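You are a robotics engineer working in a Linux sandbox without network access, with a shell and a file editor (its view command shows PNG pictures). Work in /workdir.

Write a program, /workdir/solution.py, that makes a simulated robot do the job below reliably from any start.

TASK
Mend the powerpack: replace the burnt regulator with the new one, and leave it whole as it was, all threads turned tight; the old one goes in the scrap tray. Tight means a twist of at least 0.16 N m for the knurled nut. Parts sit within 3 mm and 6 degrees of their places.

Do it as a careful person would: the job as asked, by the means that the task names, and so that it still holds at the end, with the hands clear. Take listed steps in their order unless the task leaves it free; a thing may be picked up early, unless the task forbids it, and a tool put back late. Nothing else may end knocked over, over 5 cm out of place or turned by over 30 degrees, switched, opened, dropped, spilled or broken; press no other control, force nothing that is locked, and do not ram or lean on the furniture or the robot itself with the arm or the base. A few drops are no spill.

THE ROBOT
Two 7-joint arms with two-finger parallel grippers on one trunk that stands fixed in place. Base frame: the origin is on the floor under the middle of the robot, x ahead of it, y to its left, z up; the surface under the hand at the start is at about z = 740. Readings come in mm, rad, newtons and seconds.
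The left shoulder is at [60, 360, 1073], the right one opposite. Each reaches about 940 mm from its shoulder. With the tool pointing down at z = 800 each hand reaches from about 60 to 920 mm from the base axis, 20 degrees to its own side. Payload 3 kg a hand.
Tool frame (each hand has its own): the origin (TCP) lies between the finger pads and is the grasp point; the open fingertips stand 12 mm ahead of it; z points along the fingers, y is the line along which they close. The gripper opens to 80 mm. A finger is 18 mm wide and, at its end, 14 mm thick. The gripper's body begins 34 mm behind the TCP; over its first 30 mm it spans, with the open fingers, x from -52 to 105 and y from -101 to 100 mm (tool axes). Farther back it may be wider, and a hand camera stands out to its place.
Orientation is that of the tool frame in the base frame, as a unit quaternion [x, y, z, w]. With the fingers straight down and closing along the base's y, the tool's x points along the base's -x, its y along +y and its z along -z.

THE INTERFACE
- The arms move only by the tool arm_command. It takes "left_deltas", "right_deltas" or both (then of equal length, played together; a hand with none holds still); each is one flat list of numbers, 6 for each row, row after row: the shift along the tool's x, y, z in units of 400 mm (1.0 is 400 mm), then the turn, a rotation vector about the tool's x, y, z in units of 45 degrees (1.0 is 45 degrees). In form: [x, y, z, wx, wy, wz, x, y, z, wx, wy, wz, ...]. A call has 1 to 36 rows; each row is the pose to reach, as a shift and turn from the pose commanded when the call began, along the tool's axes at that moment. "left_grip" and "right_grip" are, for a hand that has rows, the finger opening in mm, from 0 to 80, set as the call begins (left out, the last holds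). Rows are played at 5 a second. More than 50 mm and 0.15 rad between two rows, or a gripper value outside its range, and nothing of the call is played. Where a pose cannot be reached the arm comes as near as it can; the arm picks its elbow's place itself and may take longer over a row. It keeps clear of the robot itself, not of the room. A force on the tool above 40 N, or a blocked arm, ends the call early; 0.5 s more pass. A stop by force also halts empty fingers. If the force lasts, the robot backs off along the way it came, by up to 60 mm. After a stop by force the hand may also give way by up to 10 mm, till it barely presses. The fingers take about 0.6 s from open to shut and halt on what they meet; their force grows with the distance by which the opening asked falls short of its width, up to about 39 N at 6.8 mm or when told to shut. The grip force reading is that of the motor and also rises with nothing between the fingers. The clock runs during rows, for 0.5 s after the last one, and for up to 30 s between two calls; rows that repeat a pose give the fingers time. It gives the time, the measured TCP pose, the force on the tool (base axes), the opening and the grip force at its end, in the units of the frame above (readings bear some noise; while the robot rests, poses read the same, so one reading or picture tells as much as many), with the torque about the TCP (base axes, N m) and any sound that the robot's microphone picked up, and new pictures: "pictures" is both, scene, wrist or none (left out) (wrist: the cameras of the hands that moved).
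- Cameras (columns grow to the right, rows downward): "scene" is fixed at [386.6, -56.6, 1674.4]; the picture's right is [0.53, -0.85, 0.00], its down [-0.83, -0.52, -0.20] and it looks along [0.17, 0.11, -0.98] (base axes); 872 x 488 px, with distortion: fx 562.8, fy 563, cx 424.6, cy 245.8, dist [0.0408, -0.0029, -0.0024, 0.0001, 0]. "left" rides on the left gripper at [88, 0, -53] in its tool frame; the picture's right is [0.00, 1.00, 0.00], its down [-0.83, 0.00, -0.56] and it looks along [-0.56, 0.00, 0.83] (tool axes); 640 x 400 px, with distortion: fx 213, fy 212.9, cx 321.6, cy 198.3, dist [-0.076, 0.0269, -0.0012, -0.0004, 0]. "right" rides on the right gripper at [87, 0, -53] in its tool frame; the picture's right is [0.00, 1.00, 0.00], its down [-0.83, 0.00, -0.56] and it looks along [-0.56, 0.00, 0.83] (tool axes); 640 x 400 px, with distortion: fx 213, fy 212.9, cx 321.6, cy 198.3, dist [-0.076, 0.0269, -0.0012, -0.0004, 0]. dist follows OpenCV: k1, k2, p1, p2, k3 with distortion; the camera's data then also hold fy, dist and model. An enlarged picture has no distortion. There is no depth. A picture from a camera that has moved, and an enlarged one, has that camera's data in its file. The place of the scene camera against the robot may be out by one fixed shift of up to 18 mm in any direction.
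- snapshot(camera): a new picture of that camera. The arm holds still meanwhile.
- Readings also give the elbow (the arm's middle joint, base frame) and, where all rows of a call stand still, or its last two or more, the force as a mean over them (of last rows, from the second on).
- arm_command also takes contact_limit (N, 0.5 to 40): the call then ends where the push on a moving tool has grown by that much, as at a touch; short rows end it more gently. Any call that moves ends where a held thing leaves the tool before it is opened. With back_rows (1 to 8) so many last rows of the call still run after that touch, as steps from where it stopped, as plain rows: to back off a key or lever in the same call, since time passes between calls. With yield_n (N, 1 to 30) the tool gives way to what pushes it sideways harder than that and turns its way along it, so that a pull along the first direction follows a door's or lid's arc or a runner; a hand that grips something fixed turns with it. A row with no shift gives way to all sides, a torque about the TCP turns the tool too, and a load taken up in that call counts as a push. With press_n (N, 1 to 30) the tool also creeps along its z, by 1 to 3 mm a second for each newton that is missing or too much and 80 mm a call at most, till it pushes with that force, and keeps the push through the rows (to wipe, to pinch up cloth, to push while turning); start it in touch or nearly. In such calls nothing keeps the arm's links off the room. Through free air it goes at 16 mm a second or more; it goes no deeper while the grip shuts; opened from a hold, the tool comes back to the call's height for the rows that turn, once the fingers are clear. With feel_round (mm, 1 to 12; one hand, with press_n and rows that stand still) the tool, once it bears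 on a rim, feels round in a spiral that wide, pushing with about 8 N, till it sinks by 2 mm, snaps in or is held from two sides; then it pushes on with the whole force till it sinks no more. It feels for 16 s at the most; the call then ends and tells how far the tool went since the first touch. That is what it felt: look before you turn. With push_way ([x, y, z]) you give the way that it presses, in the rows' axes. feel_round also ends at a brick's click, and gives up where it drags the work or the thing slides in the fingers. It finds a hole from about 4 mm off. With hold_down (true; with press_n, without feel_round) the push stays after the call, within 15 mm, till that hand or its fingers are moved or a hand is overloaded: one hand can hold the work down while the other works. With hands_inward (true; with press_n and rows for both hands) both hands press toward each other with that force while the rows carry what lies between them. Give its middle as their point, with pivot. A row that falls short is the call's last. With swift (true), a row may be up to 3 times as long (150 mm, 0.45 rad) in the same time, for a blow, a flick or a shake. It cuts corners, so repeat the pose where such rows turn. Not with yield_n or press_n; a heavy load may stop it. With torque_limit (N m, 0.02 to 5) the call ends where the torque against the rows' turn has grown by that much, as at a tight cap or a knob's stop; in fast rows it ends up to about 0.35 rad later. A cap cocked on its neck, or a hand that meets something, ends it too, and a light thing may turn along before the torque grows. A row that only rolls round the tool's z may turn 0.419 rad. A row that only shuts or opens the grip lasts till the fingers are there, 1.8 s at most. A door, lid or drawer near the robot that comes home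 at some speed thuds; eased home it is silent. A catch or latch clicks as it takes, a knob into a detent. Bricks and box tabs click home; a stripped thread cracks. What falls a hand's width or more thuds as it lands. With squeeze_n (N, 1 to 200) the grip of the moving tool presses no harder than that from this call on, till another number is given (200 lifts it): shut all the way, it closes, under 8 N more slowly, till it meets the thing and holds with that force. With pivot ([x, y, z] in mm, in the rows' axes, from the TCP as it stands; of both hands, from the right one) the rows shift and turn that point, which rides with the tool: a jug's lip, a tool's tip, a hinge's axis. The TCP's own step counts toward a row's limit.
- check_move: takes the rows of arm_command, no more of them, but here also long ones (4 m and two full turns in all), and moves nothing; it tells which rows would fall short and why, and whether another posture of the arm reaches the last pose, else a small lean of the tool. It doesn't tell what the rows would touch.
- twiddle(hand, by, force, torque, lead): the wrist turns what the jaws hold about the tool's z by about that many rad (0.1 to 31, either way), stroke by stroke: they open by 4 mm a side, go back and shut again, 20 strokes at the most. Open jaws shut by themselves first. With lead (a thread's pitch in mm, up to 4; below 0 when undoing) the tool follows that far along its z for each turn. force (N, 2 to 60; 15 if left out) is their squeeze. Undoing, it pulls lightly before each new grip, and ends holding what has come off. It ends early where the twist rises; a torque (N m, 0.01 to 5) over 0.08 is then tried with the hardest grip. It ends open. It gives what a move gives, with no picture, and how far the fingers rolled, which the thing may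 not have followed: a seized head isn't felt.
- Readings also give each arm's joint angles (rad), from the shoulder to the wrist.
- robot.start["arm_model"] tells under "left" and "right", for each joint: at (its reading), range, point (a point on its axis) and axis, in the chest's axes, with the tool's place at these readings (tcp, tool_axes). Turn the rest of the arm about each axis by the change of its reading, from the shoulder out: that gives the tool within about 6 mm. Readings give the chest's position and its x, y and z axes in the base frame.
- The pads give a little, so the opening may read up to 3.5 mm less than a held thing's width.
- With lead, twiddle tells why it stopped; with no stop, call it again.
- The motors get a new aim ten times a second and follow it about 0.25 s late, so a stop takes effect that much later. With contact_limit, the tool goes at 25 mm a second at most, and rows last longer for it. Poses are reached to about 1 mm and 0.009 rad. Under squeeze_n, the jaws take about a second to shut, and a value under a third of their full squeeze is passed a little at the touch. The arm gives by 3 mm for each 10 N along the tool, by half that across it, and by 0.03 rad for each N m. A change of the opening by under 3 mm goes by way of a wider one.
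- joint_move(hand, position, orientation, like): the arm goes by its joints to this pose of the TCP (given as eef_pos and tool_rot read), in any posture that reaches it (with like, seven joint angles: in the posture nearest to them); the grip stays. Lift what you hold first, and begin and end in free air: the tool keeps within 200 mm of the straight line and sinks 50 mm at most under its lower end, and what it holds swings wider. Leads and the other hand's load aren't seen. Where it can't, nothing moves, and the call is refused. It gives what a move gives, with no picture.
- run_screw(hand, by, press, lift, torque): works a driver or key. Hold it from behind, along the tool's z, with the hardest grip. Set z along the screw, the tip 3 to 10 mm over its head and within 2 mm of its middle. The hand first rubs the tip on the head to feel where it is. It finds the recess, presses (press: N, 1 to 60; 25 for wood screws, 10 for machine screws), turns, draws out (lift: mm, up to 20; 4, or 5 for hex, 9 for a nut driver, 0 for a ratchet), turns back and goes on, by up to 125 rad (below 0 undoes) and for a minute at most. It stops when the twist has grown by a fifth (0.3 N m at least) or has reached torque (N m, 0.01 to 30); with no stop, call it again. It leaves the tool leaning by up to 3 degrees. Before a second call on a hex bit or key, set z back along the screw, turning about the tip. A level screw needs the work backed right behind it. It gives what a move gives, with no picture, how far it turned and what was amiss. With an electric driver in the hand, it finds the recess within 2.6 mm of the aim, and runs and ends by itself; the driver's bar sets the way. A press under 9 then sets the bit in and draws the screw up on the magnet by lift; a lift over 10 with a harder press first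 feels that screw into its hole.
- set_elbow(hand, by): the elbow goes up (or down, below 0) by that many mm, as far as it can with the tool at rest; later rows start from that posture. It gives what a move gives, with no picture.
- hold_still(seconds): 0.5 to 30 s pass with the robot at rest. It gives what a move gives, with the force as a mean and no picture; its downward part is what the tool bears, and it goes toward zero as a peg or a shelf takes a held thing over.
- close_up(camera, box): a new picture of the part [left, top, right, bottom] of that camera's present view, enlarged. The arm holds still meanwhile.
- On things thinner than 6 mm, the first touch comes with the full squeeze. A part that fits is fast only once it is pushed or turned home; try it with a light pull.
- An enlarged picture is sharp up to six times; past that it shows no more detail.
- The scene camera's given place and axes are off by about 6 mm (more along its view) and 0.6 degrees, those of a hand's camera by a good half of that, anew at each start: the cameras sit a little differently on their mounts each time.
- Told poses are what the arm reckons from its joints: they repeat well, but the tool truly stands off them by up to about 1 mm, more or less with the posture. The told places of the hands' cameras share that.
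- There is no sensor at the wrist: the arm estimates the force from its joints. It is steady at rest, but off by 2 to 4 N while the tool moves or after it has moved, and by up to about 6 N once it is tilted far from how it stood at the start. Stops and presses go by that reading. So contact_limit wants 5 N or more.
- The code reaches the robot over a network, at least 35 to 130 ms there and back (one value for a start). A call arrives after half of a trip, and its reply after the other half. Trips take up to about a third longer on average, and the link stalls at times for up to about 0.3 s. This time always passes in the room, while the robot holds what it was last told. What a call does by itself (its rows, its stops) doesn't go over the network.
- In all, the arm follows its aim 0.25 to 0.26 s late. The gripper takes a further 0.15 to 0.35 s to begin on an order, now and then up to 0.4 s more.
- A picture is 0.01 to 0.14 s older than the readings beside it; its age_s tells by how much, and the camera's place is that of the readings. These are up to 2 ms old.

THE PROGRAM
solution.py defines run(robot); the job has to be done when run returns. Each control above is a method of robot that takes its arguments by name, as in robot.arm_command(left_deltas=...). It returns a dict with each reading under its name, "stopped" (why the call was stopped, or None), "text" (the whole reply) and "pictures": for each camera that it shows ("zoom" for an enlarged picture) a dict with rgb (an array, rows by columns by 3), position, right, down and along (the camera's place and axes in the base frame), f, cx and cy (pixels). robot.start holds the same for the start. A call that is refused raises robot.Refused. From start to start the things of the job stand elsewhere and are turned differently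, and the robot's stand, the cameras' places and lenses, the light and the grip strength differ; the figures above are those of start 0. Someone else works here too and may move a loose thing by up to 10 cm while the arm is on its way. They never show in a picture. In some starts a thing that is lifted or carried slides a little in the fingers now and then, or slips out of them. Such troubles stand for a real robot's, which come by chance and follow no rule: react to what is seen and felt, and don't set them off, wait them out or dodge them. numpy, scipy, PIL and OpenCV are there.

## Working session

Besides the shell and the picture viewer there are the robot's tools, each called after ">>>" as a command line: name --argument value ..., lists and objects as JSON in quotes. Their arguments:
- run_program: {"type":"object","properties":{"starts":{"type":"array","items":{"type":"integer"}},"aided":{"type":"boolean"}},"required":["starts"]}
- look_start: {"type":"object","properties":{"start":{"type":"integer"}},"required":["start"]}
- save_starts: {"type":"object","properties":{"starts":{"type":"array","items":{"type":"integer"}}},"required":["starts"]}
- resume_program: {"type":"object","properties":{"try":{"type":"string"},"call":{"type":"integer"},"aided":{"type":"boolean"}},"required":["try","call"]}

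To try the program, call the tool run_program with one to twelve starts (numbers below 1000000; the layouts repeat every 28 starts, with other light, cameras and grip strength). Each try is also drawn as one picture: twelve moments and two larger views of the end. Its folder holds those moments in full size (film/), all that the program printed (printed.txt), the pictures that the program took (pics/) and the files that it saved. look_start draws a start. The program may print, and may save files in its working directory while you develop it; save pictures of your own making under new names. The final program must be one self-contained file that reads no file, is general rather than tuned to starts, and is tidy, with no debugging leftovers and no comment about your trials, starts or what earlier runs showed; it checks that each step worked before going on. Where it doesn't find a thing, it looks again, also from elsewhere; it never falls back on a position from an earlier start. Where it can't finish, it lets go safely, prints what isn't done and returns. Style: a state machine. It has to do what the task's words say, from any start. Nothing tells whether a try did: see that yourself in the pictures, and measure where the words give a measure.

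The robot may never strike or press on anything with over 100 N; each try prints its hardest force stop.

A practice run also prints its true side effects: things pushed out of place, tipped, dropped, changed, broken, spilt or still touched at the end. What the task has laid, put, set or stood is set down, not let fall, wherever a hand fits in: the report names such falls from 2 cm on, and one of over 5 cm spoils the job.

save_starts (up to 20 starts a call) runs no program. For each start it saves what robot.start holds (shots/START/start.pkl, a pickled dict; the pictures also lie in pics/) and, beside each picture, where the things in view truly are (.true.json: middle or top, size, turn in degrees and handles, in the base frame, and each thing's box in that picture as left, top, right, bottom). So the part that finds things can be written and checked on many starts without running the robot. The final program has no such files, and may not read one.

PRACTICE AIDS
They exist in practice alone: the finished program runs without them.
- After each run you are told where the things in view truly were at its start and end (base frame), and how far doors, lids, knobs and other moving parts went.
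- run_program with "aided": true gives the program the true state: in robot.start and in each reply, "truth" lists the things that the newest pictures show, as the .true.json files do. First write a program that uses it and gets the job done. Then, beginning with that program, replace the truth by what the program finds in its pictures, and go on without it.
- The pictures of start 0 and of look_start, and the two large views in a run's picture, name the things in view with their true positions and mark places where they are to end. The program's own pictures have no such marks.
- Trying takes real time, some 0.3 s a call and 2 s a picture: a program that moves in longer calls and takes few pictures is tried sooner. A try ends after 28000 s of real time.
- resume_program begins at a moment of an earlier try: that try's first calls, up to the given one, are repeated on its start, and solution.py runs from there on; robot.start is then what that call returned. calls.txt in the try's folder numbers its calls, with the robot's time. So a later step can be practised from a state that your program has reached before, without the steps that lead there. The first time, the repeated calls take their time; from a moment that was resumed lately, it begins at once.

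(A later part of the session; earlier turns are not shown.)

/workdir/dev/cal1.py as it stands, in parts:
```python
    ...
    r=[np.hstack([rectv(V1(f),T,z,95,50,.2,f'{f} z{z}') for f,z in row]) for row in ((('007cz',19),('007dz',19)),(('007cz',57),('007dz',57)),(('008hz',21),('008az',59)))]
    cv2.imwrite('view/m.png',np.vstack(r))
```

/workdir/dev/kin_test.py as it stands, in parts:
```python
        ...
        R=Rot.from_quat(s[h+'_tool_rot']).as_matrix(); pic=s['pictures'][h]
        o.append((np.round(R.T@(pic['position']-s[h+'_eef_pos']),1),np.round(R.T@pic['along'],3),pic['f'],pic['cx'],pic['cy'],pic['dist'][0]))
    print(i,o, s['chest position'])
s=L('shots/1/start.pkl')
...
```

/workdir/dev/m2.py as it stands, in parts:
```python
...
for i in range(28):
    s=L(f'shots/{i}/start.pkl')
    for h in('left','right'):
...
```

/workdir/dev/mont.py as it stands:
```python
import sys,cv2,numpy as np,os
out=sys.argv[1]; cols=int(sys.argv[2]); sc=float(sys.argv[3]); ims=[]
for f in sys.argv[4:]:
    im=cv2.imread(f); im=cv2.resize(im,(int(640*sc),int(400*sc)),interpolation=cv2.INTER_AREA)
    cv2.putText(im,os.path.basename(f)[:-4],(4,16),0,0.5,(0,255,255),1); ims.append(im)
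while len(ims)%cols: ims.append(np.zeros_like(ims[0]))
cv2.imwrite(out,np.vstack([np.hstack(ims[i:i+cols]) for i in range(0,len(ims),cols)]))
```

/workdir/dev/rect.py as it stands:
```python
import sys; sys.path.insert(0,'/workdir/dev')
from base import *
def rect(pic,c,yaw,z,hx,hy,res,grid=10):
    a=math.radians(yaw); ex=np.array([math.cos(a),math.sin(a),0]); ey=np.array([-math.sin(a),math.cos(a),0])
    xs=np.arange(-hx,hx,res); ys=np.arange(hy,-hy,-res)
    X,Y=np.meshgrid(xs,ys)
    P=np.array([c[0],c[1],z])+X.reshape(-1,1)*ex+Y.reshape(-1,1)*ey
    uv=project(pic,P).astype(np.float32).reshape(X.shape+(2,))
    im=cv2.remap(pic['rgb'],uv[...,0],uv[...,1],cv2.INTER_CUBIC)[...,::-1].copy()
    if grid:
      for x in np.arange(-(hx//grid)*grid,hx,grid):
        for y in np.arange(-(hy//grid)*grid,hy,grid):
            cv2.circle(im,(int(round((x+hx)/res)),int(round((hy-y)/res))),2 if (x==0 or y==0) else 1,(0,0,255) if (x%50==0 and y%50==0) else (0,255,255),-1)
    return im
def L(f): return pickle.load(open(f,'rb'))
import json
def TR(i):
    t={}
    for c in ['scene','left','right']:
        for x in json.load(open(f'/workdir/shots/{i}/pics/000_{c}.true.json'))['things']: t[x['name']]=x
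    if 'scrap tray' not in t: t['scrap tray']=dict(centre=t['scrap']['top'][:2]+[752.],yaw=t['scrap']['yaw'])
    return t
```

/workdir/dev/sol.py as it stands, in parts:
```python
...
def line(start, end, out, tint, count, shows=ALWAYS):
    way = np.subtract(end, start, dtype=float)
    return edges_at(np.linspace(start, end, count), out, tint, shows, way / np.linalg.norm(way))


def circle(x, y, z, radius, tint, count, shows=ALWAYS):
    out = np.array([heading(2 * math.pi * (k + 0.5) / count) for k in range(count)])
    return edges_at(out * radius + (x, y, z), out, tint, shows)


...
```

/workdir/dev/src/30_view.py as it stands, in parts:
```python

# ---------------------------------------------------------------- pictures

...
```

View /workdir/start0/pics/000_scene.png

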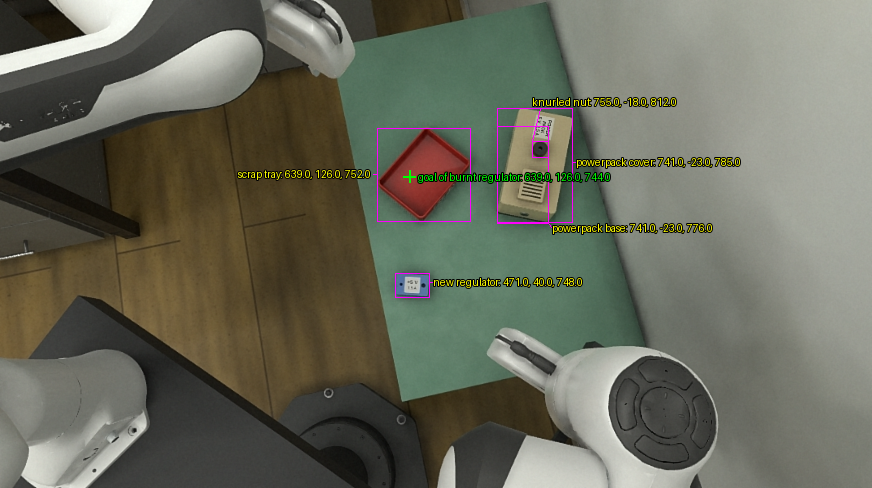

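```bash
cd /workdir && ls runs; ls runs/016_start2 runs/016_start2/pics | head -50; ls shots/0 shots/0/pics; cat shots/0/pics/*left*.true.json
```

```text
003_start1
004_start1
005_start1
006_start1
007_start1
008_start1
009_start1
010_start1
011_start1
012_start1
013_start1
014_start1
015_start11
015_start12
015_start17
015_start2
015_start23
015_start6
016_start11
016_start12
016_start17
016_start19
016_start2
016_start23
016_start26
016_start6
runs/016_start2:
c0.pkl
c1.pkl
c2.pkl
c3.pkl
calls.txt
film
film.png
fl0.pkl
fl40.pkl
fl80.pkl
fr0.pkl
fr40.pkl
fr80.pkl
n4.pkl
n5.pkl
o.pkl
pics
printed.txt
solution.py

runs/016_start2/pics:
000_left.json
000_left.png
000_right.json
000_right.png
000_scene.json
000_scene.png
001_zoom.json
001_zoom.png
003_zoom.json
003_zoom.png
005_zoom.json
005_zoom.png
006_zoom.json
006_zoom.png
009_zoom.json
009_zoom.png
011_zoom.json
011_zoom.png
015_zoom.json
015_zoom.png
017_zoom.json
017_zoom.png
019_zoom.json
019_zoom.png
022_zoom.json
022_zoom.png
027_zoom.json
027_zoom.png
shots/0:
pics
start.pkl

shots/0/pics:
000_left.json
000_left.png
000_left.true.json
000_right.json
000_right.png
000_right.true.json
000_scene.json
000_scene.png
000_scene.true.json
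{"time_s": 0.0, "things": [{"name": "powerpack base", "centre": [741.0, -23.0, 776.0], "size": [164.0, 88.0, 72.0], "yaw": -160.0, "tilt": 0, "foot_top_z": [740.0, 812.0], "box": [158, 145, 230, 206]}, {"name": "new regulator", "centre": [471.0, 40.0, 748.0], "size": [52.0, 34.0, 16.0], "yaw": -61.0, "tilt": 0, "foot_top_z": [740.0, 756.0], "box": [158, 17, 202, 60]}, {"name": "powerpack cover", "centre": [741.0, -23.0, 785.0], "size": [164.0, 88.0, 66.0], "yaw": -160.0, "tilt": 0, "foot_top_z": [752.0, 818.0], "box": [138, 147, 229, 231]}, {"name": "knurled nut", "centre": [755.0, -18.0, 812.0], "size": [24.0, 24.0, 15.0], "yaw": -160.0, "tilt": 0, "foot_top_z": [805.0, 820.0], "box": [177, 200, 191, 212]}, {"name": "scrap", "top": [639.0, 126.0, 744.0], "size": [124.0, 94.0], "yaw": -7.0}, {"name": "scrap tray", "centre": [639.0, 126.0, 752.0], "size": [130.0, 100.0, 25.0], "yaw": -7.0, "tilt": 0, "foot_top_z": [740.0, 765.0], "box": [218, 103, 276, 175]}]}
```

```bash
cd /workdir && cat > dev/plan_all.py <<'EOF'
import sys; sys.path.insert(0,'/workdir/dev')
from rect import *
import json
ims=[];out={}
for i in range(28):
    s=L(f'shots/{i}/start.pkl'); pic=s['pictures']['scene']; t=TR(i)
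    c=np.array(t['powerpack base']['centre'][:2]); res=2.
    im=rect(pic,c,0,740,600,600,res,0)
    hsv=cv2.cvtColor(cv2.GaussianBlur(im,(0,0),1),cv2.COLOR_BGR2HSV)
    m=((hsv[...,0]>45)&(hsv[...,0]<95)&(hsv[...,1]>45)&(hsv[...,2]>20)).astype(np.uint8)
    m=cv2.morphologyEx(m,cv2.MORPH_OPEN,np.ones((3,3)))
    n,lab,st,_=cv2.connectedComponentsWithStats(m); k=1+np.argmax(st[1:,4])
    ys,xs=np.nonzero(lab==k); P=np.c_[c[0]-600+xs*res,c[1]+600-ys*res]
    R=cv2.minAreaRect(P.astype(np.float32))
    img=np.full((400,320,3),255,np.uint8)
    f=lambda p:(np.c_[160-np.array(p)[...,1].ravel()/4.5,330-np.array(p)[...,0].ravel()/4.5]*16).astype(np.int32)
    cv2.polylines(img,[f(cv2.boxPoints(R))],True,(0,160,0),1,cv2.LINE_AA,4)
    for nme,sz,col in(('powerpack base',(164,88),(0,100,150)),('new regulator',(52,34),(255,0,0)),('scrap tray',(130,100),(0,0,255))):
        q=t[nme]; a=math.radians(q['yaw']); Rm=np.array([[math.cos(a),-math.sin(a)],[math.sin(a),math.cos(a)]])
        pts=np.array([[1,1],[1,-1],[-1,-1],[-1,1]])*sz/2@Rm.T+q['centre'][:2]
        cv2.polylines(img,[f(pts)],True,col,1,cv2.LINE_AA,4); cv2.line(img,tuple(f(q['centre'][:2])[0]),tuple(f(Rm[:,0]*sz[0]/2+q['centre'][:2])[0]),col,1,cv2.LINE_AA,4)
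    for y,h in((360,'left'),(-360,'right')):
        cv2.circle(img,tuple(f([60,y])[0]),4*16,(0,0,0),-1,cv2.LINE_AA,4); cv2.circle(img,tuple(f([60,y])[0]),int(780/4.5*16),(200,200,200),1,cv2.LINE_AA,4)
        cv2.drawMarker(img,tuple(f(s[h+'_eef_pos'][:2])[0]//16),(200,0,200),cv2.MARKER_CROSS,8)
    cv2.putText(img,str(i),(4,100),0,0.7,(0,0,0),2); ims.append(img[80:380])
    print(i,s['left_eef_pos'],s['right_eef_pos'],s['chest position'])
cv2.imwrite('view/m.png',np.vstack([np.hstack(ims[k:k+7]) for k in range(0,28,7)]))
EOF
python3 dev/plan_all.py
```

```text
0 [584.7, 271.9, 1102.4] [442.3, -199.4, 993.3] [-0.1, 0.0, 1073.1]
1 [466.5, 239.5, 1060.0] [429.9, -225.2, 1034.5] [-0.1, -0.1, 1072.9]
2 [561.5, 172.7, 1051.1] [586.7, -193.5, 1091.8] [0.0, -0.0, 1073.0]
3 [406.5, -56.9, 1080.6] [452.3, -465.5, 1095.1] [0.0, 0.1, 1073.0]
4 [490.5, 206.5, 1071.0] [430.8, -224.3, 1100.8] [0.2, 0.2, 1073.0]
5 [542.5, 189.9, 1097.9] [518.0, -313.4, 1050.8] [0.0, -0.0, 1073.0]
6 [611.3, 222.5, 1011.2] [520.9, -211.5, 1056.0] [0.1, 0.2, 1073.0]
7 [510.6, 191.3, 1094.5] [460.6, -154.7, 1020.7] [0.2, 0.0, 1073.0]
8 [665.3, 129.6, 994.4] [431.6, -221.4, 1051.6] [0.0, 0.0, 1073.0]
9 [405.7, -65.6, 1063.6] [358.7, -392.8, 1097.2] [-0.0, 0.0, 1073.0]
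10 [476.6, 204.2, 1008.9] [577.4, -238.7, 1069.3] [0.2, -0.1, 1073.1]
11 [568.9, 337.1, 1017.7] [542.0, -187.2, 998.6] [0.1, -0.1, 1073.0]
12 [596.1, 317.5, 1081.7] [544.0, -165.4, 1055.5] [-0.0, 0.1, 1073.1]
13 [488.6, 159.4, 1002.0] [511.1, -263.7, 1052.6] [0.2, -0.2, 1073.0]
14 [633.7, 181.3, 1101.6] [419.9, -242.8, 1068.8] [0.1, 0.2, 1073.1]
15 [546.3, 229.8, 1083.7] [474.8, -210.8, 1011.3] [0.0, -0.0, 1073.1]
16 [490.7, 188.5, 1037.6] [578.7, -286.4, 1025.6] [-0.1, -0.1, 1072.9]
17 [485.3, 297.7, 1082.7] [649.7, -216.1, 1067.9] [-0.0, -0.1, 1073.1]
18 [671.1, 115.9, 1058.1] [460.1, -266.9, 1092.7] [0.2, 0.1, 1073.1]
19 [508.9, 219.6, 1061.9] [495.2, -219.2, 1002.9] [-0.1, -0.2, 1073.1]
20 [651.5, 239.6, 1019.9] [454.1, -170.5, 1058.0] [-0.1, 0.0, 1073.1]
21 [639.9, 185.6, 994.5] [489.6, -191.2, 1062.1] [0.1, 0.0, 1073.0]
22 [508.3, 155.0, 1041.8] [504.1, -272.5, 1073.2] [-0.1, 0.1, 1073.0]
23 [463.6, 242.0, 1037.8] [642.7, -173.6, 1086.9] [-0.0, -0.1, 1073.0]
24 [548.9, 211.1, 1031.5] [413.7, -252.9, 1034.5] [0.2, -0.2, 1073.1]
25 [454.1, 267.7, 1036.7] [435.8, -213.9, 1019.2] [-0.1, 0.0, 1073.1]
26 [480.6, 193.1, 1090.6] [441.7, -280.1, 1095.1] [-0.0, 0.1, 1073.0]
27 [585.5, 246.7, 1013.3] [426.4, -233.2, 1024.5] [-0.2, 0.1, 1073.0]
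```

View /workdir/view/m.png

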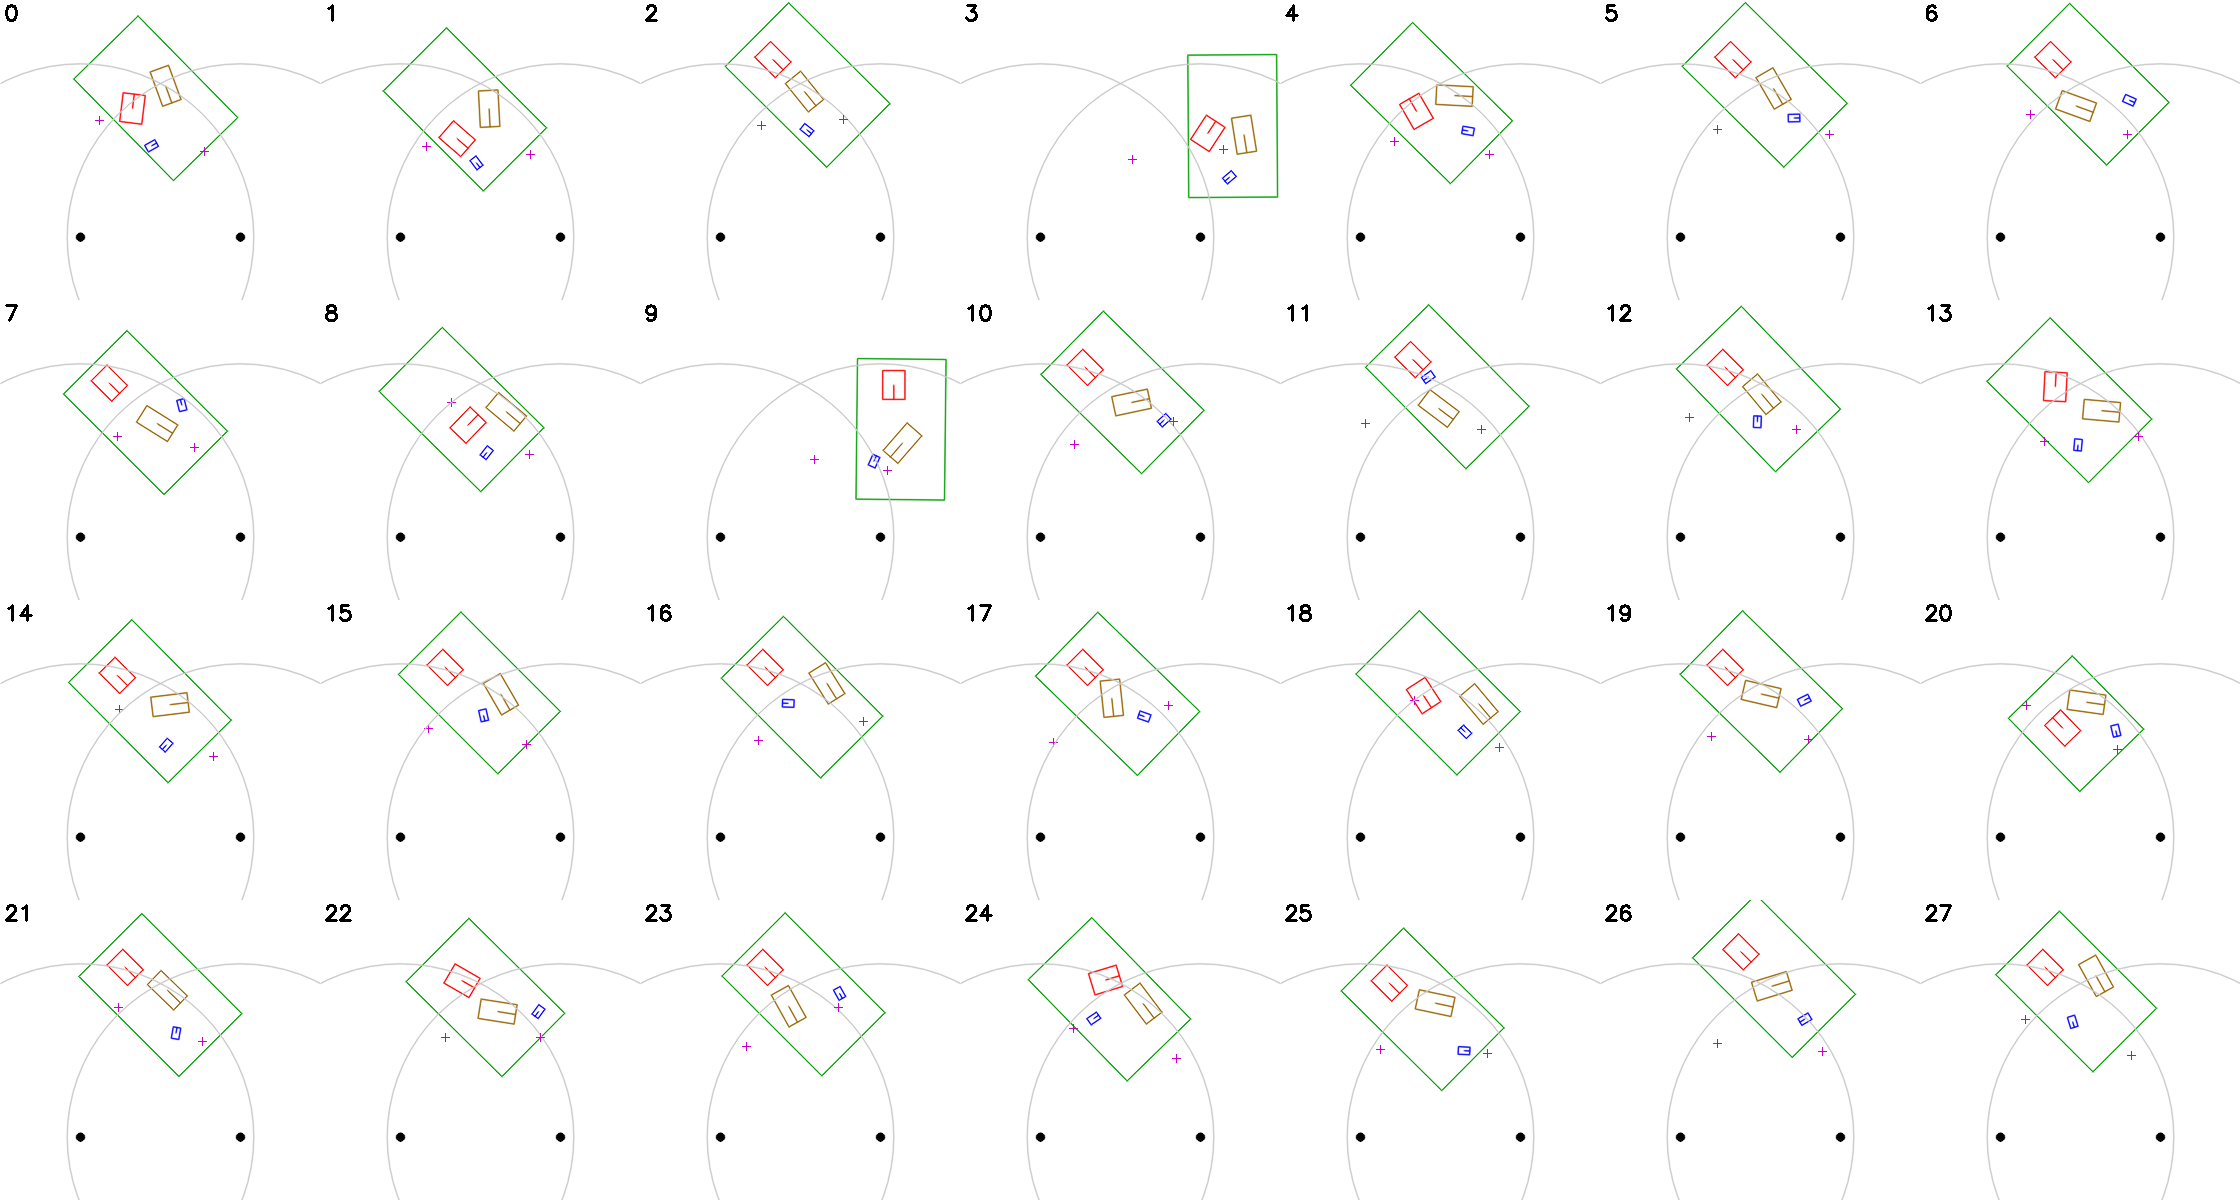

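```bash
cd /workdir && ls runs/007_start1/pics runs/008_start1/pics runs/011_start1/pics runs/006_start1/pics | grep png | tr '\n' ' '; python3 dev/mont.py view/m.png 4 0.75 $(ls runs/006_start1/pics/*.png runs/007_start1/pics/*.png runs/008_start1/pics/*.png | grep -v 000_ | head -32)
```

```text
132_left.png 141_left.png 149_left.png 157_left.png 159_left.png 160_zoom.png 161_left.png 169_left.png 170_zoom.png 171_zoom.png 176_zoom.png 178_left.png 180_zoom.png 181_left.png 183_left.png 190_left.png 191_zoom.png 193_left.png 194_zoom.png 195_left.png 197_left.png 198_zoom.png 200_zoom.png 202_left.png 203_zoom.png 208_zoom.png 209_left.png 216_left.png 217_zoom.png 221_left.png 222_zoom.png 229_zoom.png 230_left.png 236_left.png 237_zoom.png 241_left.png 242_zoom.png 245_left.png 246_zoom.png 248_left.png 249_zoom.png 262_zoom.png 264_left.png 265_zoom.png 270_left.png 272_left.png 275_left.png 276_zoom.png 288_left.png 289_zoom.png 294_left.png 296_left.png 300_left.png 301_zoom.png 312_left.png 317_left.png 320_left.png 322_left.png 325_left.png 340_left.png 342_left.png 
```

View /workdir/view/m.png

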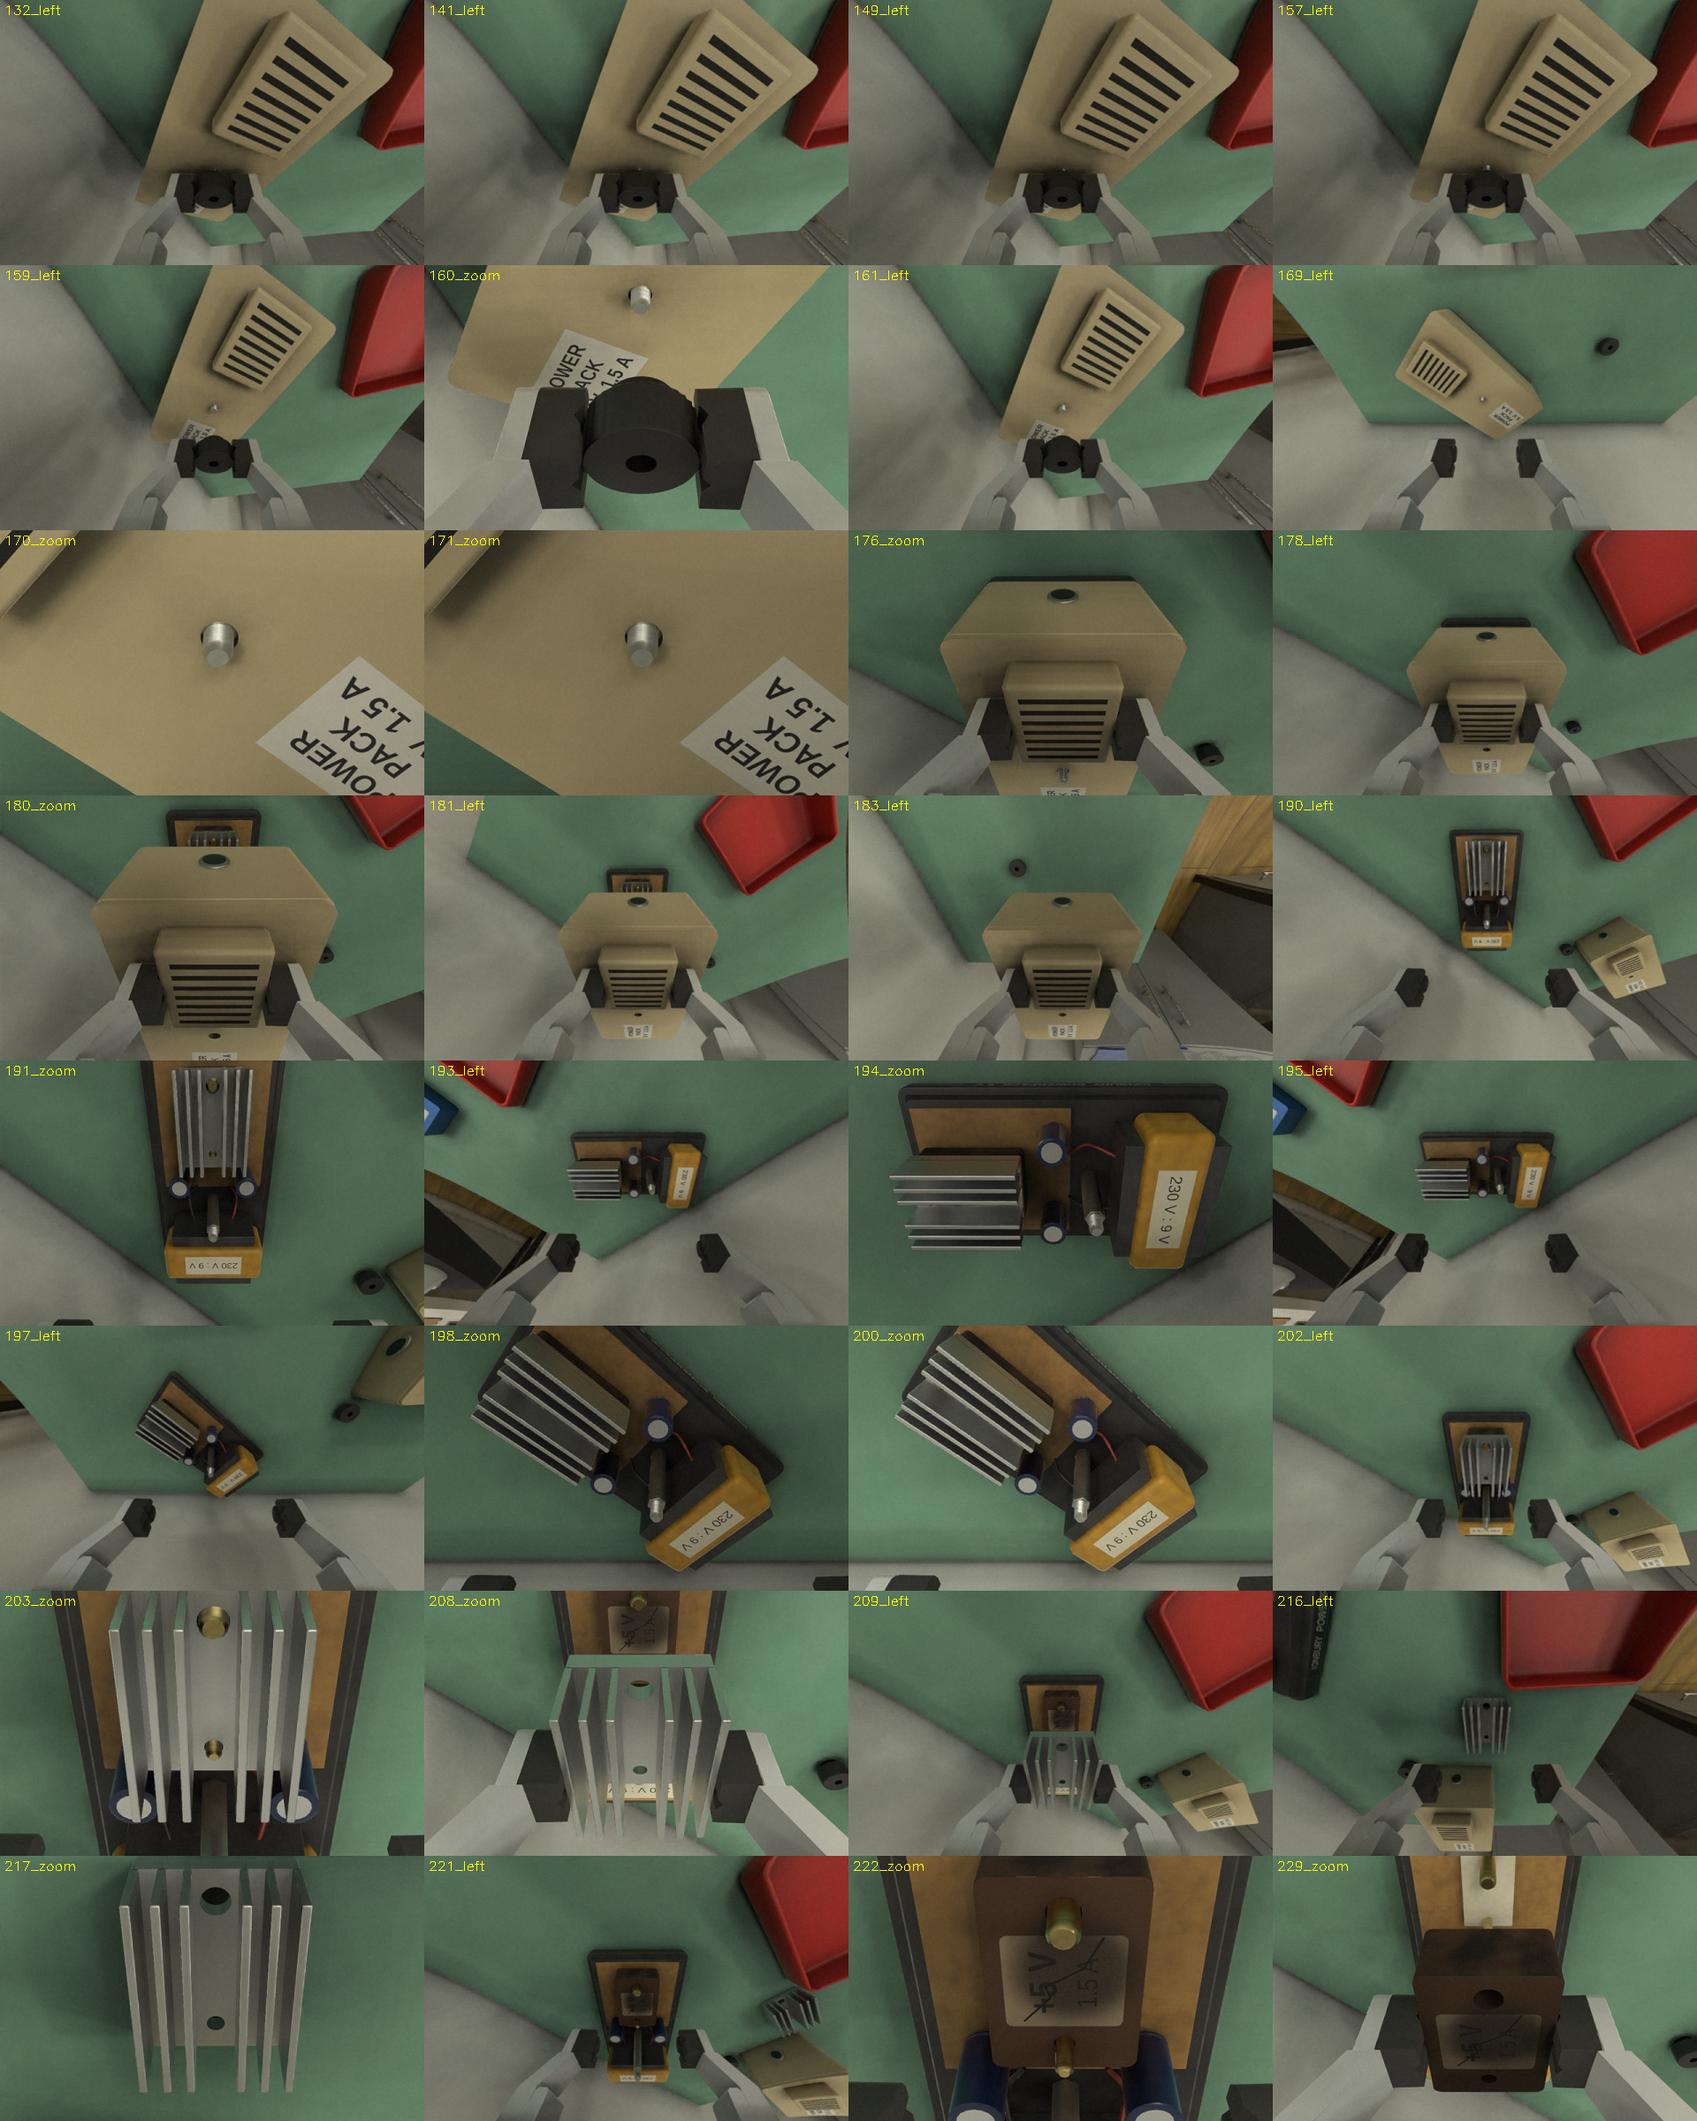

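```bash
cd /workdir && for r in 005 006 012 013 014; do echo == $r; sed -n '/^def run/,$p' runs/${r}_start1/solution.py | head -60; done
```

```text
== 005
def run(robot):
    a=Arm(robot,'left')
    a.go([652,-38.3,880],down(135),grip=36)
    a.go([652,-38.3,835],down(135))
    a.go([652,-38.3,819],down(135),contact_limit=8)
    z=819
    def cmd(rows,**kw):
        a.last=robot.arm_command(left_deltas=[float(v) for r in rows for v in r],**kw); a.show('c')
    for i in range(14):
        a.go([652,-38.3,z],down(135-45),grip=33,quiet=True)
        cmd([[0]*6],left_grip=0,squeeze_n=25)
        n=5
        cmd([[0,0,-0.33*k/n/400,0,0,-(120/45)*k/6] for k in range(1,7)])
        z+=0.33
        print(truth(robot.snapshot(camera='left')).get('knurled nut'))
        # light pull
        cmd([[0,0,-1.5/400,0,0,0]]*3)
        cmd([[0,0,1.5/400,0,0,0]]*1)
        cmd([[0]*6],left_grip=33)
== 006
def run(robot):
    a=Arm(robot,'left')
    z=823.7
    for i in range(12):
        a.go([652,-38.3,z],down(135-45),grip=33,quiet=True,ang=0.15)
        a.go(grip=0,squeeze_n=25,quiet=True)
        z+=0.33
        a.go([652,-38.3,z],down(210),ang=0.15)
        z0=a.p[2]
        a.up(2,hold=2)
        print(i,'rise',a.p[2]-z0,truth(robot.snapshot(camera='left')).get('knurled nut'))
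        if a.p[2]-z0>1.3: break
        a.up(-2,quiet=True)
        a.go(grip=33,quiet=True)
    a.up(30)
    a.snap('a'); a.zoom('az',[220,200,420,330])
    print(truth(robot.snapshot(camera='left')).get('knurled nut'))
    a.go([740,120,860],down(135))
    a.go([740,120,765],down(135))
    a.go([740,120,745],contact_limit=6)
    a.go(grip=40)
    a.up(120)
    a.go([640,-20,900],down(135))
    pic=a.snap('b'); u,v=project(pic,[652,-38,808])[0]
    a.zoom('bz',[u-50,v-30,u+50,v+30])
== 012
def run(robot):
    a=Arm(robot,'left')
    N=np.array([651.4,-38.3,0])
    def T(): 
        t=truth(robot.snapshot(camera='left')); print('   nut',t['knurled nut']['foot_top_z'],t['knurled nut']['yaw'],t['knurled nut']['tilt'],'base',t['powerpack base']['centre'],t['powerpack base']['yaw'])
    a.cp[:2]=N[:2]
    z=a.p[2]
    a.go(press_n=4,hold=3); T()
    a.cp[:2]=N[:2]
    a.go(None,down(80),ang=0.15,press_n=4); T()
    z0=a.p[2]; a.up(2,hold=2); print('rise',a.p[2]-z0); a.up(-2); T()
    z=824.7
    for i in range(19):
        a.go(grip=33,quiet=True)
        a.go(N+[0,0,z],down(200),ang=0.4,quiet=True) if 0 else a.go(N+[0,0,z],down(200),ang=0.15,quiet=True)
        a.go(grip=0,squeeze_n=25,quiet=True)
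        z-=1/3
        r=a.go(N+[0,0,z],down(80),ang=0.15,torque_limit=0.15)
        T()
        if r['stopped']: print(r['text']); break
== 013
def run(robot):
    a=Arm(robot,'left')
    N=np.array([651.4,-38.3,818.9])
    def yaw(): return math.degrees(math.atan2(a.R[1,0],a.R[0,0]))%360
    def T(r,tag): 
        t=truth(r); print(tag,'tool %.1f'%yaw(),'T',r['left_ft_torque'],'F',r['left_wrist_force'],'nut',t['knurled nut']['yaw'],'base',t['powerpack base']['centre'],t['powerpack base']['yaw'],r['stopped'],[x for x in r['text'].split('\n') if not x.startswith(('left','right','ch','cl','stop'))])
    y=yaw()
    for i in range(3): T(robot.hold_still(seconds=1),'hold')
    a.go(grip=0,squeeze_n=200,quiet=True)
    for i in range(14):
        y-=2
        T(a.go(N,down(y),hold=3,quiet=True),'cw %.1f'%y)
    for i in range(25):
        y+=2
        T(a.go(N,down(y),hold=3,quiet=True),'ccw %.1f'%y)
== 014
def run(robot):
    import time
    a=Arm(robot,'left')
    N=np.array([651.4,-38.3,818.9])
    def yaw(): return math.degrees(math.atan2(a.R[1,0],a.R[0,0]))%360
    def T(r,tag): 
        t=truth(r); print(tag,'t',r['clock'],'tool %.1f'%yaw(),'z',a.p[2],'gap',a.gap,'T',r['left_ft_torque'],'F',r['left_wrist_force'],'nut',t['knurled nut']['yaw'],'base',t['powerpack base']['centre'],t['powerpack base']['yaw'],r['stopped'],[x for x in r['text'].split('\n') if not x.startswith(('left','right','ch','cl','stopped'))])
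    def tq(n=8):
        v=[robot.hold_still(seconds=0.5)['left_ft_torque'][2] for i in range(n)]; print('    tq mean %.3f sd %.3f'%(np.mean(v),np.std(v)))
    y=yaw()
    t0=time.time(); tq(12); print('real',time.time()-t0)
    print([robot.hold_still(seconds=5)['left_ft_torque'][2] for i in range(4)])
    T(a.go(N,down(y+40),quiet=True),'back')
    a.last=robot.twiddle(hand='left',by=0.5,force=15,lead=1.0,torque=0.25); T(a.last,'tw'); 
    a.last=robot.twiddle(hand='left',by=1.0,force=15,lead=1.0,torque=0.25); T(a.last,'tw');
    a.sync(); tq()
    T(a.go(N,down(200),grip=33,quiet=True),'back'); tq()
    a.go(grip=0,squeeze_n=200,quiet=True)
    y=200
    for i in range(12):
        y-=8
        T(a.go(N,down(y),ang=0.05,quiet=True),'cw %.1f'%y); tq()
```

```bash
cd /workdir && for r in 012 013 014; do echo == $r; cut -c1-260 runs/${r}_start1/printed.txt | sed 's/ q \[[^]]*\]//; s/ J .*//' | tail -32; done
```

```text
== 012
   nut [806.0, 821.0] 64.0 0 base [637.0, -39.0, 776.0] -177.0
go [651.4 -38.3 819.4] | t 554.9 p [650.9, -38.7, 819.2] F [-2.9, -0.5, 1.3] T [-0.34, -0.18, -0.01] gap 22.8 21.7 stop 
    ['stops so far: 1, the hardest at 40 N']
   nut [805.0, 820.0] -56.0 0 base [637.0, -39.0, 776.0] -177.0
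go [651.4 -38.3 819. ] | t 565.8 p [650.9, -38.9, 818.8] F [-2.1, -1.2, 1.6] T [0.06, 0.08, -0.08] gap 22.8 21.4 stop 
    ['stops so far: 1, the hardest at 40 N']
   nut [805.0, 820.0] -176.0 0 base [637.0, -39.0, 776.0] -177.0
go [651.4 -38.3 818.7] | t 574.1 p [651.7, -38.3, 818.9] F [1.6, -0.9, 0.5] T [-0.11, -0.16, -0.08] gap 22.8 22.2 stop stopped in row 3 (left hand): the torque grew by the amount asked; the
    ['stops so far: 1, the hardest at 40 N']
   nut [805.0, 820.0] 169.0 0 base [637.0, -39.0, 776.0] -177.0
clock: 574.1
left_eef_pos: [651.7, -38.3, 818.9]
left_tool_rot: [-0.034, 0.999, 0.0, -0.001]
left_wrist_force: [1.6, -0.9, 0.5]
left_ft_torque: [-0.11, -0.16, -0.08]
left_finger_gap: 22.8
left_gripper_force: 22.2
left_joint angles: [0.552, 0.826, 0.049, 1.496, -0.049, 0.824, 0.688]
left_elbow: [303.0, 204.8, 1227.1]
right_eef_pos: [429.9, -225.0, 1034.7]
right_tool_rot: [-0.001, 1.0, 0.0, 0.0]
right_wrist_force: [-1.0, -0.2, 0.1]
right_ft_torque: [0.17, -0.13, 0.08]
right_finger_gap: 79.9
right_gripper_force: 0.1
right_joint angles: [0.237, -0.429, 0.11, 2.609, 0.056, 0.962, 0.304]
right_elbow: [1.8, -364.9, 1394.1]
left joints allow a turn about the tool's z of: [4.712, -1.745]
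chest position: [-0.1, -0.1, 1072.9]
chest axes: [[1.0, 0.0, 0.0], [0.0, 1.0, 0.0], [0.0, 0.0, 1.0]]
stops so far: 1, the hardest at 40 N
stopped in row 3 (left hand): the torque grew by the amount asked; the commanded pose is now the measured one
== 013
cw 167.9 tool 168.3 T [-0.34, -0.27, 0.22] F [-0.5, 1.6, 0.9] nut 155.0 base [637.0, -39.0, 776.0] -177.0 None []
cw 165.9 tool 166.4 T [-0.28, -0.19, 0.11] F [-0.4, 0.8, 1.2] nut 154.0 base [637.0, -39.0, 776.0] -177.0 None []
cw 163.9 tool 164.3 T [0.03, -0.26, 0.24] F [0.1, -0.3, 0.9] nut 152.0 base [637.0, -39.0, 776.0] -177.0 None []
cw 161.9 tool 162.6 T [-0.12, -0.01, 0.15] F [-1.0, 0.5, 1.7] nut 151.0 base [637.0, -39.0, 776.0] -177.0 None []
cw 159.9 tool 160.4 T [-0.14, -0.21, 0.4] F [0.1, 1.1, 0.7] nut 149.0 base [637.0, -39.0, 776.0] -177.0 None []
cw 157.9 tool 158.6 T [-0.2, -0.24, 0.23] F [-0.9, 1.2, 1.1] nut 148.0 base [637.0, -39.0, 776.0] -177.0 None []
cw 155.9 tool 156.5 T [-0.06, -0.12, 0.19] F [1.1, -0.2, 0.5] nut 147.0 base [637.0, -39.0, 776.0] -177.0 None []
ccw 157.9 tool 158.0 T [-0.05, -0.27, 0.02] F [0.0, 0.7, 0.7] nut 147.0 base [637.0, -39.0, 776.0] -177.0 None []
ccw 159.9 tool 160.1 T [0.06, -0.31, 0.12] F [0.2, -0.1, 1.0] nut 147.0 base [637.0, -39.0, 776.0] -177.0 None []
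ccw 161.9 tool 161.8 T [-0.3, 0.02, -0.11] F [1.2, 0.4, 0.7] nut 148.0 base [637.0, -39.0, 776.0] -177.0 None []
ccw 163.9 tool 163.7 T [-0.37, -0.03, -0.1] F [1.1, 0.8, 1.0] nut 148.0 base [637.0, -39.0, 776.0] -177.0 None []
ccw 165.9 tool 165.6 T [-0.34, 0.04, -0.17] F [-0.5, 2.7, 2.9] nut 149.0 base [637.0, -39.0, 776.0] -177.0 None []
ccw 167.9 tool 167.5 T [-0.03, -0.23, -0.11] F [-0.1, 1.2, 1.5] nut 150.0 base [637.0, -39.0, 776.0] -177.0 None []
ccw 169.9 tool 169.6 T [-0.08, -0.09, -0.24] F [2.0, -1.1, 0.9] nut 152.0 base [637.0, -39.0, 776.0] -177.0 None []
ccw 171.9 tool 171.7 T [0.07, -0.01, -0.33] F [0.8, -0.5, 0.7] nut 154.0 base [637.0, -39.0, 776.0] -177.0 None []
ccw 173.9 tool 173.9 T [-0.42, 0.02, -0.08] F [2.1, 0.3, 1.0] nut 156.0 base [637.0, -39.0, 776.0] -177.0 None []
ccw 175.9 tool 175.8 T [0.0, -0.05, -0.08] F [0.9, 0.3, 0.5] nut 158.0 base [637.0, -39.0, 776.0] -177.0 None []
ccw 177.9 tool 177.7 T [0.04, -0.04, -0.06] F [1.0, 0.8, 0.4] nut 160.0 base [637.0, -39.0, 776.0] -177.0 None []
ccw 179.9 tool 179.9 T [-0.25, -0.05, -0.09] F [-1.3, 2.8, 2.7] nut 162.0 base [637.0, -39.0, 776.0] -177.0 None []
ccw 181.9 tool 181.7 T [-0.2, -0.14, -0.06] F [-2.0, 2.0, 2.9] nut 164.0 base [637.0, -39.0, 776.0] -177.0 None []
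ccw 183.9 tool 183.8 T [0.01, -0.05, -0.07] F [-0.3, -0.2, 0.9] nut 166.0 base [637.0, -39.0, 776.0] -177.0 None []
ccw 185.9 tool 185.7 T [-0.13, -0.24, -0.12] F [-0.8, -0.1, 0.6] nut 168.0 base [637.0, -39.0, 776.0] -177.0 None []
ccw 187.9 tool 187.9 T [-0.24, -0.09, -0.28] F [1.9, -1.3, 0.0] nut 170.0 base [637.0, -39.0, 776.0] -177.0 None []
ccw 189.9 tool 190.0 T [0.04, 0.06, -0.07] F [1.3, -1.1, -0.1] nut 172.0 base [637.0, -39.0, 776.0] -177.0 None []
ccw 191.9 tool 191.9 T [-0.09, -0.1, -0.01] F [2.5, -1.8, 0.1] nut 174.0 base [637.0, -39.0, 776.0] -177.0 None []
ccw 193.9 tool 193.8 T [0.01, 0.0, -0.04] F [2.7, -2.0, 0.0] nut 176.0 base [637.0, -39.0, 776.0] -177.0 None []
ccw 195.9 tool 195.9 T [-0.02, -0.12, -0.12] F [-1.7, 1.7, 2.9] nut 178.0 base [637.0, -39.0, 776.0] -177.0 None []
ccw 197.9 tool 197.8 T [0.09, 0.11, -0.05] F [1.7, -0.2, 0.6] nut -180.0 base [637.0, -39.0, 776.0] -177.0 None []
ccw 199.9 tool 200.1 T [0.0, -0.06, -0.17] F [1.1, 0.4, 1.5] nut -177.0 base [637.0, -39.0, 776.0] -177.0 None []
ccw 201.9 tool 201.8 T [-0.09, -0.03, -0.08] F [2.4, -0.2, 1.0] nut -175.0 base [637.0, -39.0, 776.0] -177.0 None []
ccw 203.9 tool 203.9 T [-0.13, 0.02, -0.07] F [-0.7, 1.6, 3.4] nut -173.0 base [637.0, -39.0, 776.0] -177.0 None []
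ccw 205.9 tool 206.1 T [-0.05, -0.06, -0.13] F [0.3, 0.0, 1.5] nut -171.0 base [637.0, -39.0, 776.0] -177.0 None []
== 014
real 42.973761320114136
[-0.04, -0.02, -0.02, 0.02]
back t 611.6 tool 224.0 z 818.9 gap 22.8 T [-0.02, -0.07, -0.08] F [-0.6, -0.3, 0.1] nut -151.0 base [637.0, -39.0, 776.0] -177.0 None ['stops so far: 1, the hardest at 40 N']
tw t 616.8 tool 195.3 z 818.8 gap 37.0 T [-0.2, -0.14, 0.04] F [-0.2, 0.7, 0.3] nut -180.0 base [637.0, -39.0, 776.0] -177.0 None ['stops so far: 1, the hardest at 40 N', 'fingers rolled: 0.506', 'strokes: 1']
tw t 633.4 tool 139.1 z 819.5 gap 36.5 T [-0.03, 0.08, -0.07] F [1.3, -0.2, 0.3] nut 163.0 base [637.0, -39.0, 776.0] -177.0 None ['stops so far: 1, the hardest at 40 N', 'fingers rolled: 0.995', 'strokes: 2']
    tq mean -0.074 sd 0.013
back t 644.7 tool 199.8 z 819.0 gap 33.4 T [-0.02, -0.07, -0.07] F [0.7, -0.9, 1.6] nut 163.0 base [637.0, -39.0, 776.0] -177.0 None ['stops so far: 1, the hardest at 40 N']
    tq mean -0.031 sd 0.008
cw 192.0 t 655.9 tool 192.4 z 818.9 gap 23.0 T [0.27, -0.02, 0.11] F [-0.3, -1.2, 1.6] nut 156.0 base [637.0, -39.0, 776.0] -177.0 None ['stops so far: 1, the hardest at 40 N']
    tq mean 0.055 sd 0.070
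cw 184.0 t 666.0 tool 184.2 z 818.8 gap 23.3 T [-0.21, -0.13, 0.29] F [0.1, -0.4, 0.6] nut 155.0 base [637.0, -39.0, 776.0] -177.0 None ['stops so far: 1, the hardest at 40 N']
    tq mean -0.015 sd 0.067
cw 176.0 t 676.0 tool 176.1 z 818.7 gap 22.8 T [-0.1, -0.09, 0.08] F [1.1, -1.3, -0.1] nut 155.0 base [637.0, -39.0, 776.0] -177.0 None ['stops so far: 1, the hardest at 40 N']
    tq mean -0.025 sd 0.085
cw 168.0 t 686.0 tool 168.5 z 818.5 gap 22.8 T [-0.08, -0.05, 0.32] F [0.7, -0.9, -0.7] nut 155.0 base [637.0, -39.0, 776.0] -177.0 None ['stops so far: 1, the hardest at 40 N']
    tq mean 0.081 sd 0.109
cw 160.0 t 696.0 tool 160.7 z 818.5 gap 22.8 T [0.11, -0.05, 0.45] F [0.9, -2.0, 0.7] nut 149.0 base [637.0, -39.0, 776.0] -177.0 None ['stops so far: 1, the hardest at 40 N']
    tq mean 0.111 sd 0.129
cw 152.0 t 706.0 tool 152.3 z 818.5 gap 23.0 T [-0.03, -0.11, 0.24] F [1.8, -2.0, 0.1] nut 147.0 base [637.0, -39.0, 776.0] -177.0 None ['stops so far: 1, the hardest at 40 N']
    tq mean 0.116 sd 0.082
cw 144.0 t 716.1 tool 144.4 z 818.4 gap 23.3 T [0.19, -0.26, 0.0] F [-1.2, -2.2, 0.7] nut 147.0 base [637.0, -39.0, 776.0] -177.0 None ['stops so far: 1, the hardest at 40 N']
    tq mean -0.054 sd 0.125
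cw 136.0 t 726.1 tool 136.0 z 818.4 gap 22.8 T [-0.11, -0.1, 0.13] F [0.0, -0.8, 0.7] nut 147.0 base [637.0, -39.0, 776.0] -177.0 None ['stops so far: 1, the hardest at 40 N']
    tq mean -0.116 sd 0.109
cw 128.0 t 736.1 tool 128.9 z 818.4 gap 22.8 T [-0.06, -0.02, 0.43] F [3.1, -0.7, 0.3] nut 147.0 base [637.0, -39.0, 776.0] -177.0 None ['stops so far: 1, the hardest at 40 N']
    tq mean 0.111 sd 0.090
cw 120.0 t 746.1 tool 120.3 z 818.4 gap 23.0 T [-0.12, -0.23, 0.11] F [-0.9, -0.1, 1.7] nut 146.0 base [637.0, -39.0, 776.0] -177.0 None ['stops so far: 1, the hardest at 40 N']
    tq mean 0.042 sd 0.080
cw 112.0 t 756.1 tool 112.3 z 818.3 gap 23.0 T [-0.03, 0.22, 0.1] F [-1.8, -2.0, 1.1] nut 146.0 base [637.0, -39.0, 776.0] -177.0 None ['stops so far: 1, the hardest at 40 N']
    tq mean 0.055 sd 0.098
cw 104.0 t 766.3 tool 103.8 z 818.3 gap 22.8 T [-0.11, 0.04, -0.07] F [-1.5, -0.4, 0.8] nut 146.0 base [637.0, -39.0, 776.0] -177.0 None ['stops so far: 1, the hardest at 40 N']
    tq mean -0.115 sd 0.082
```

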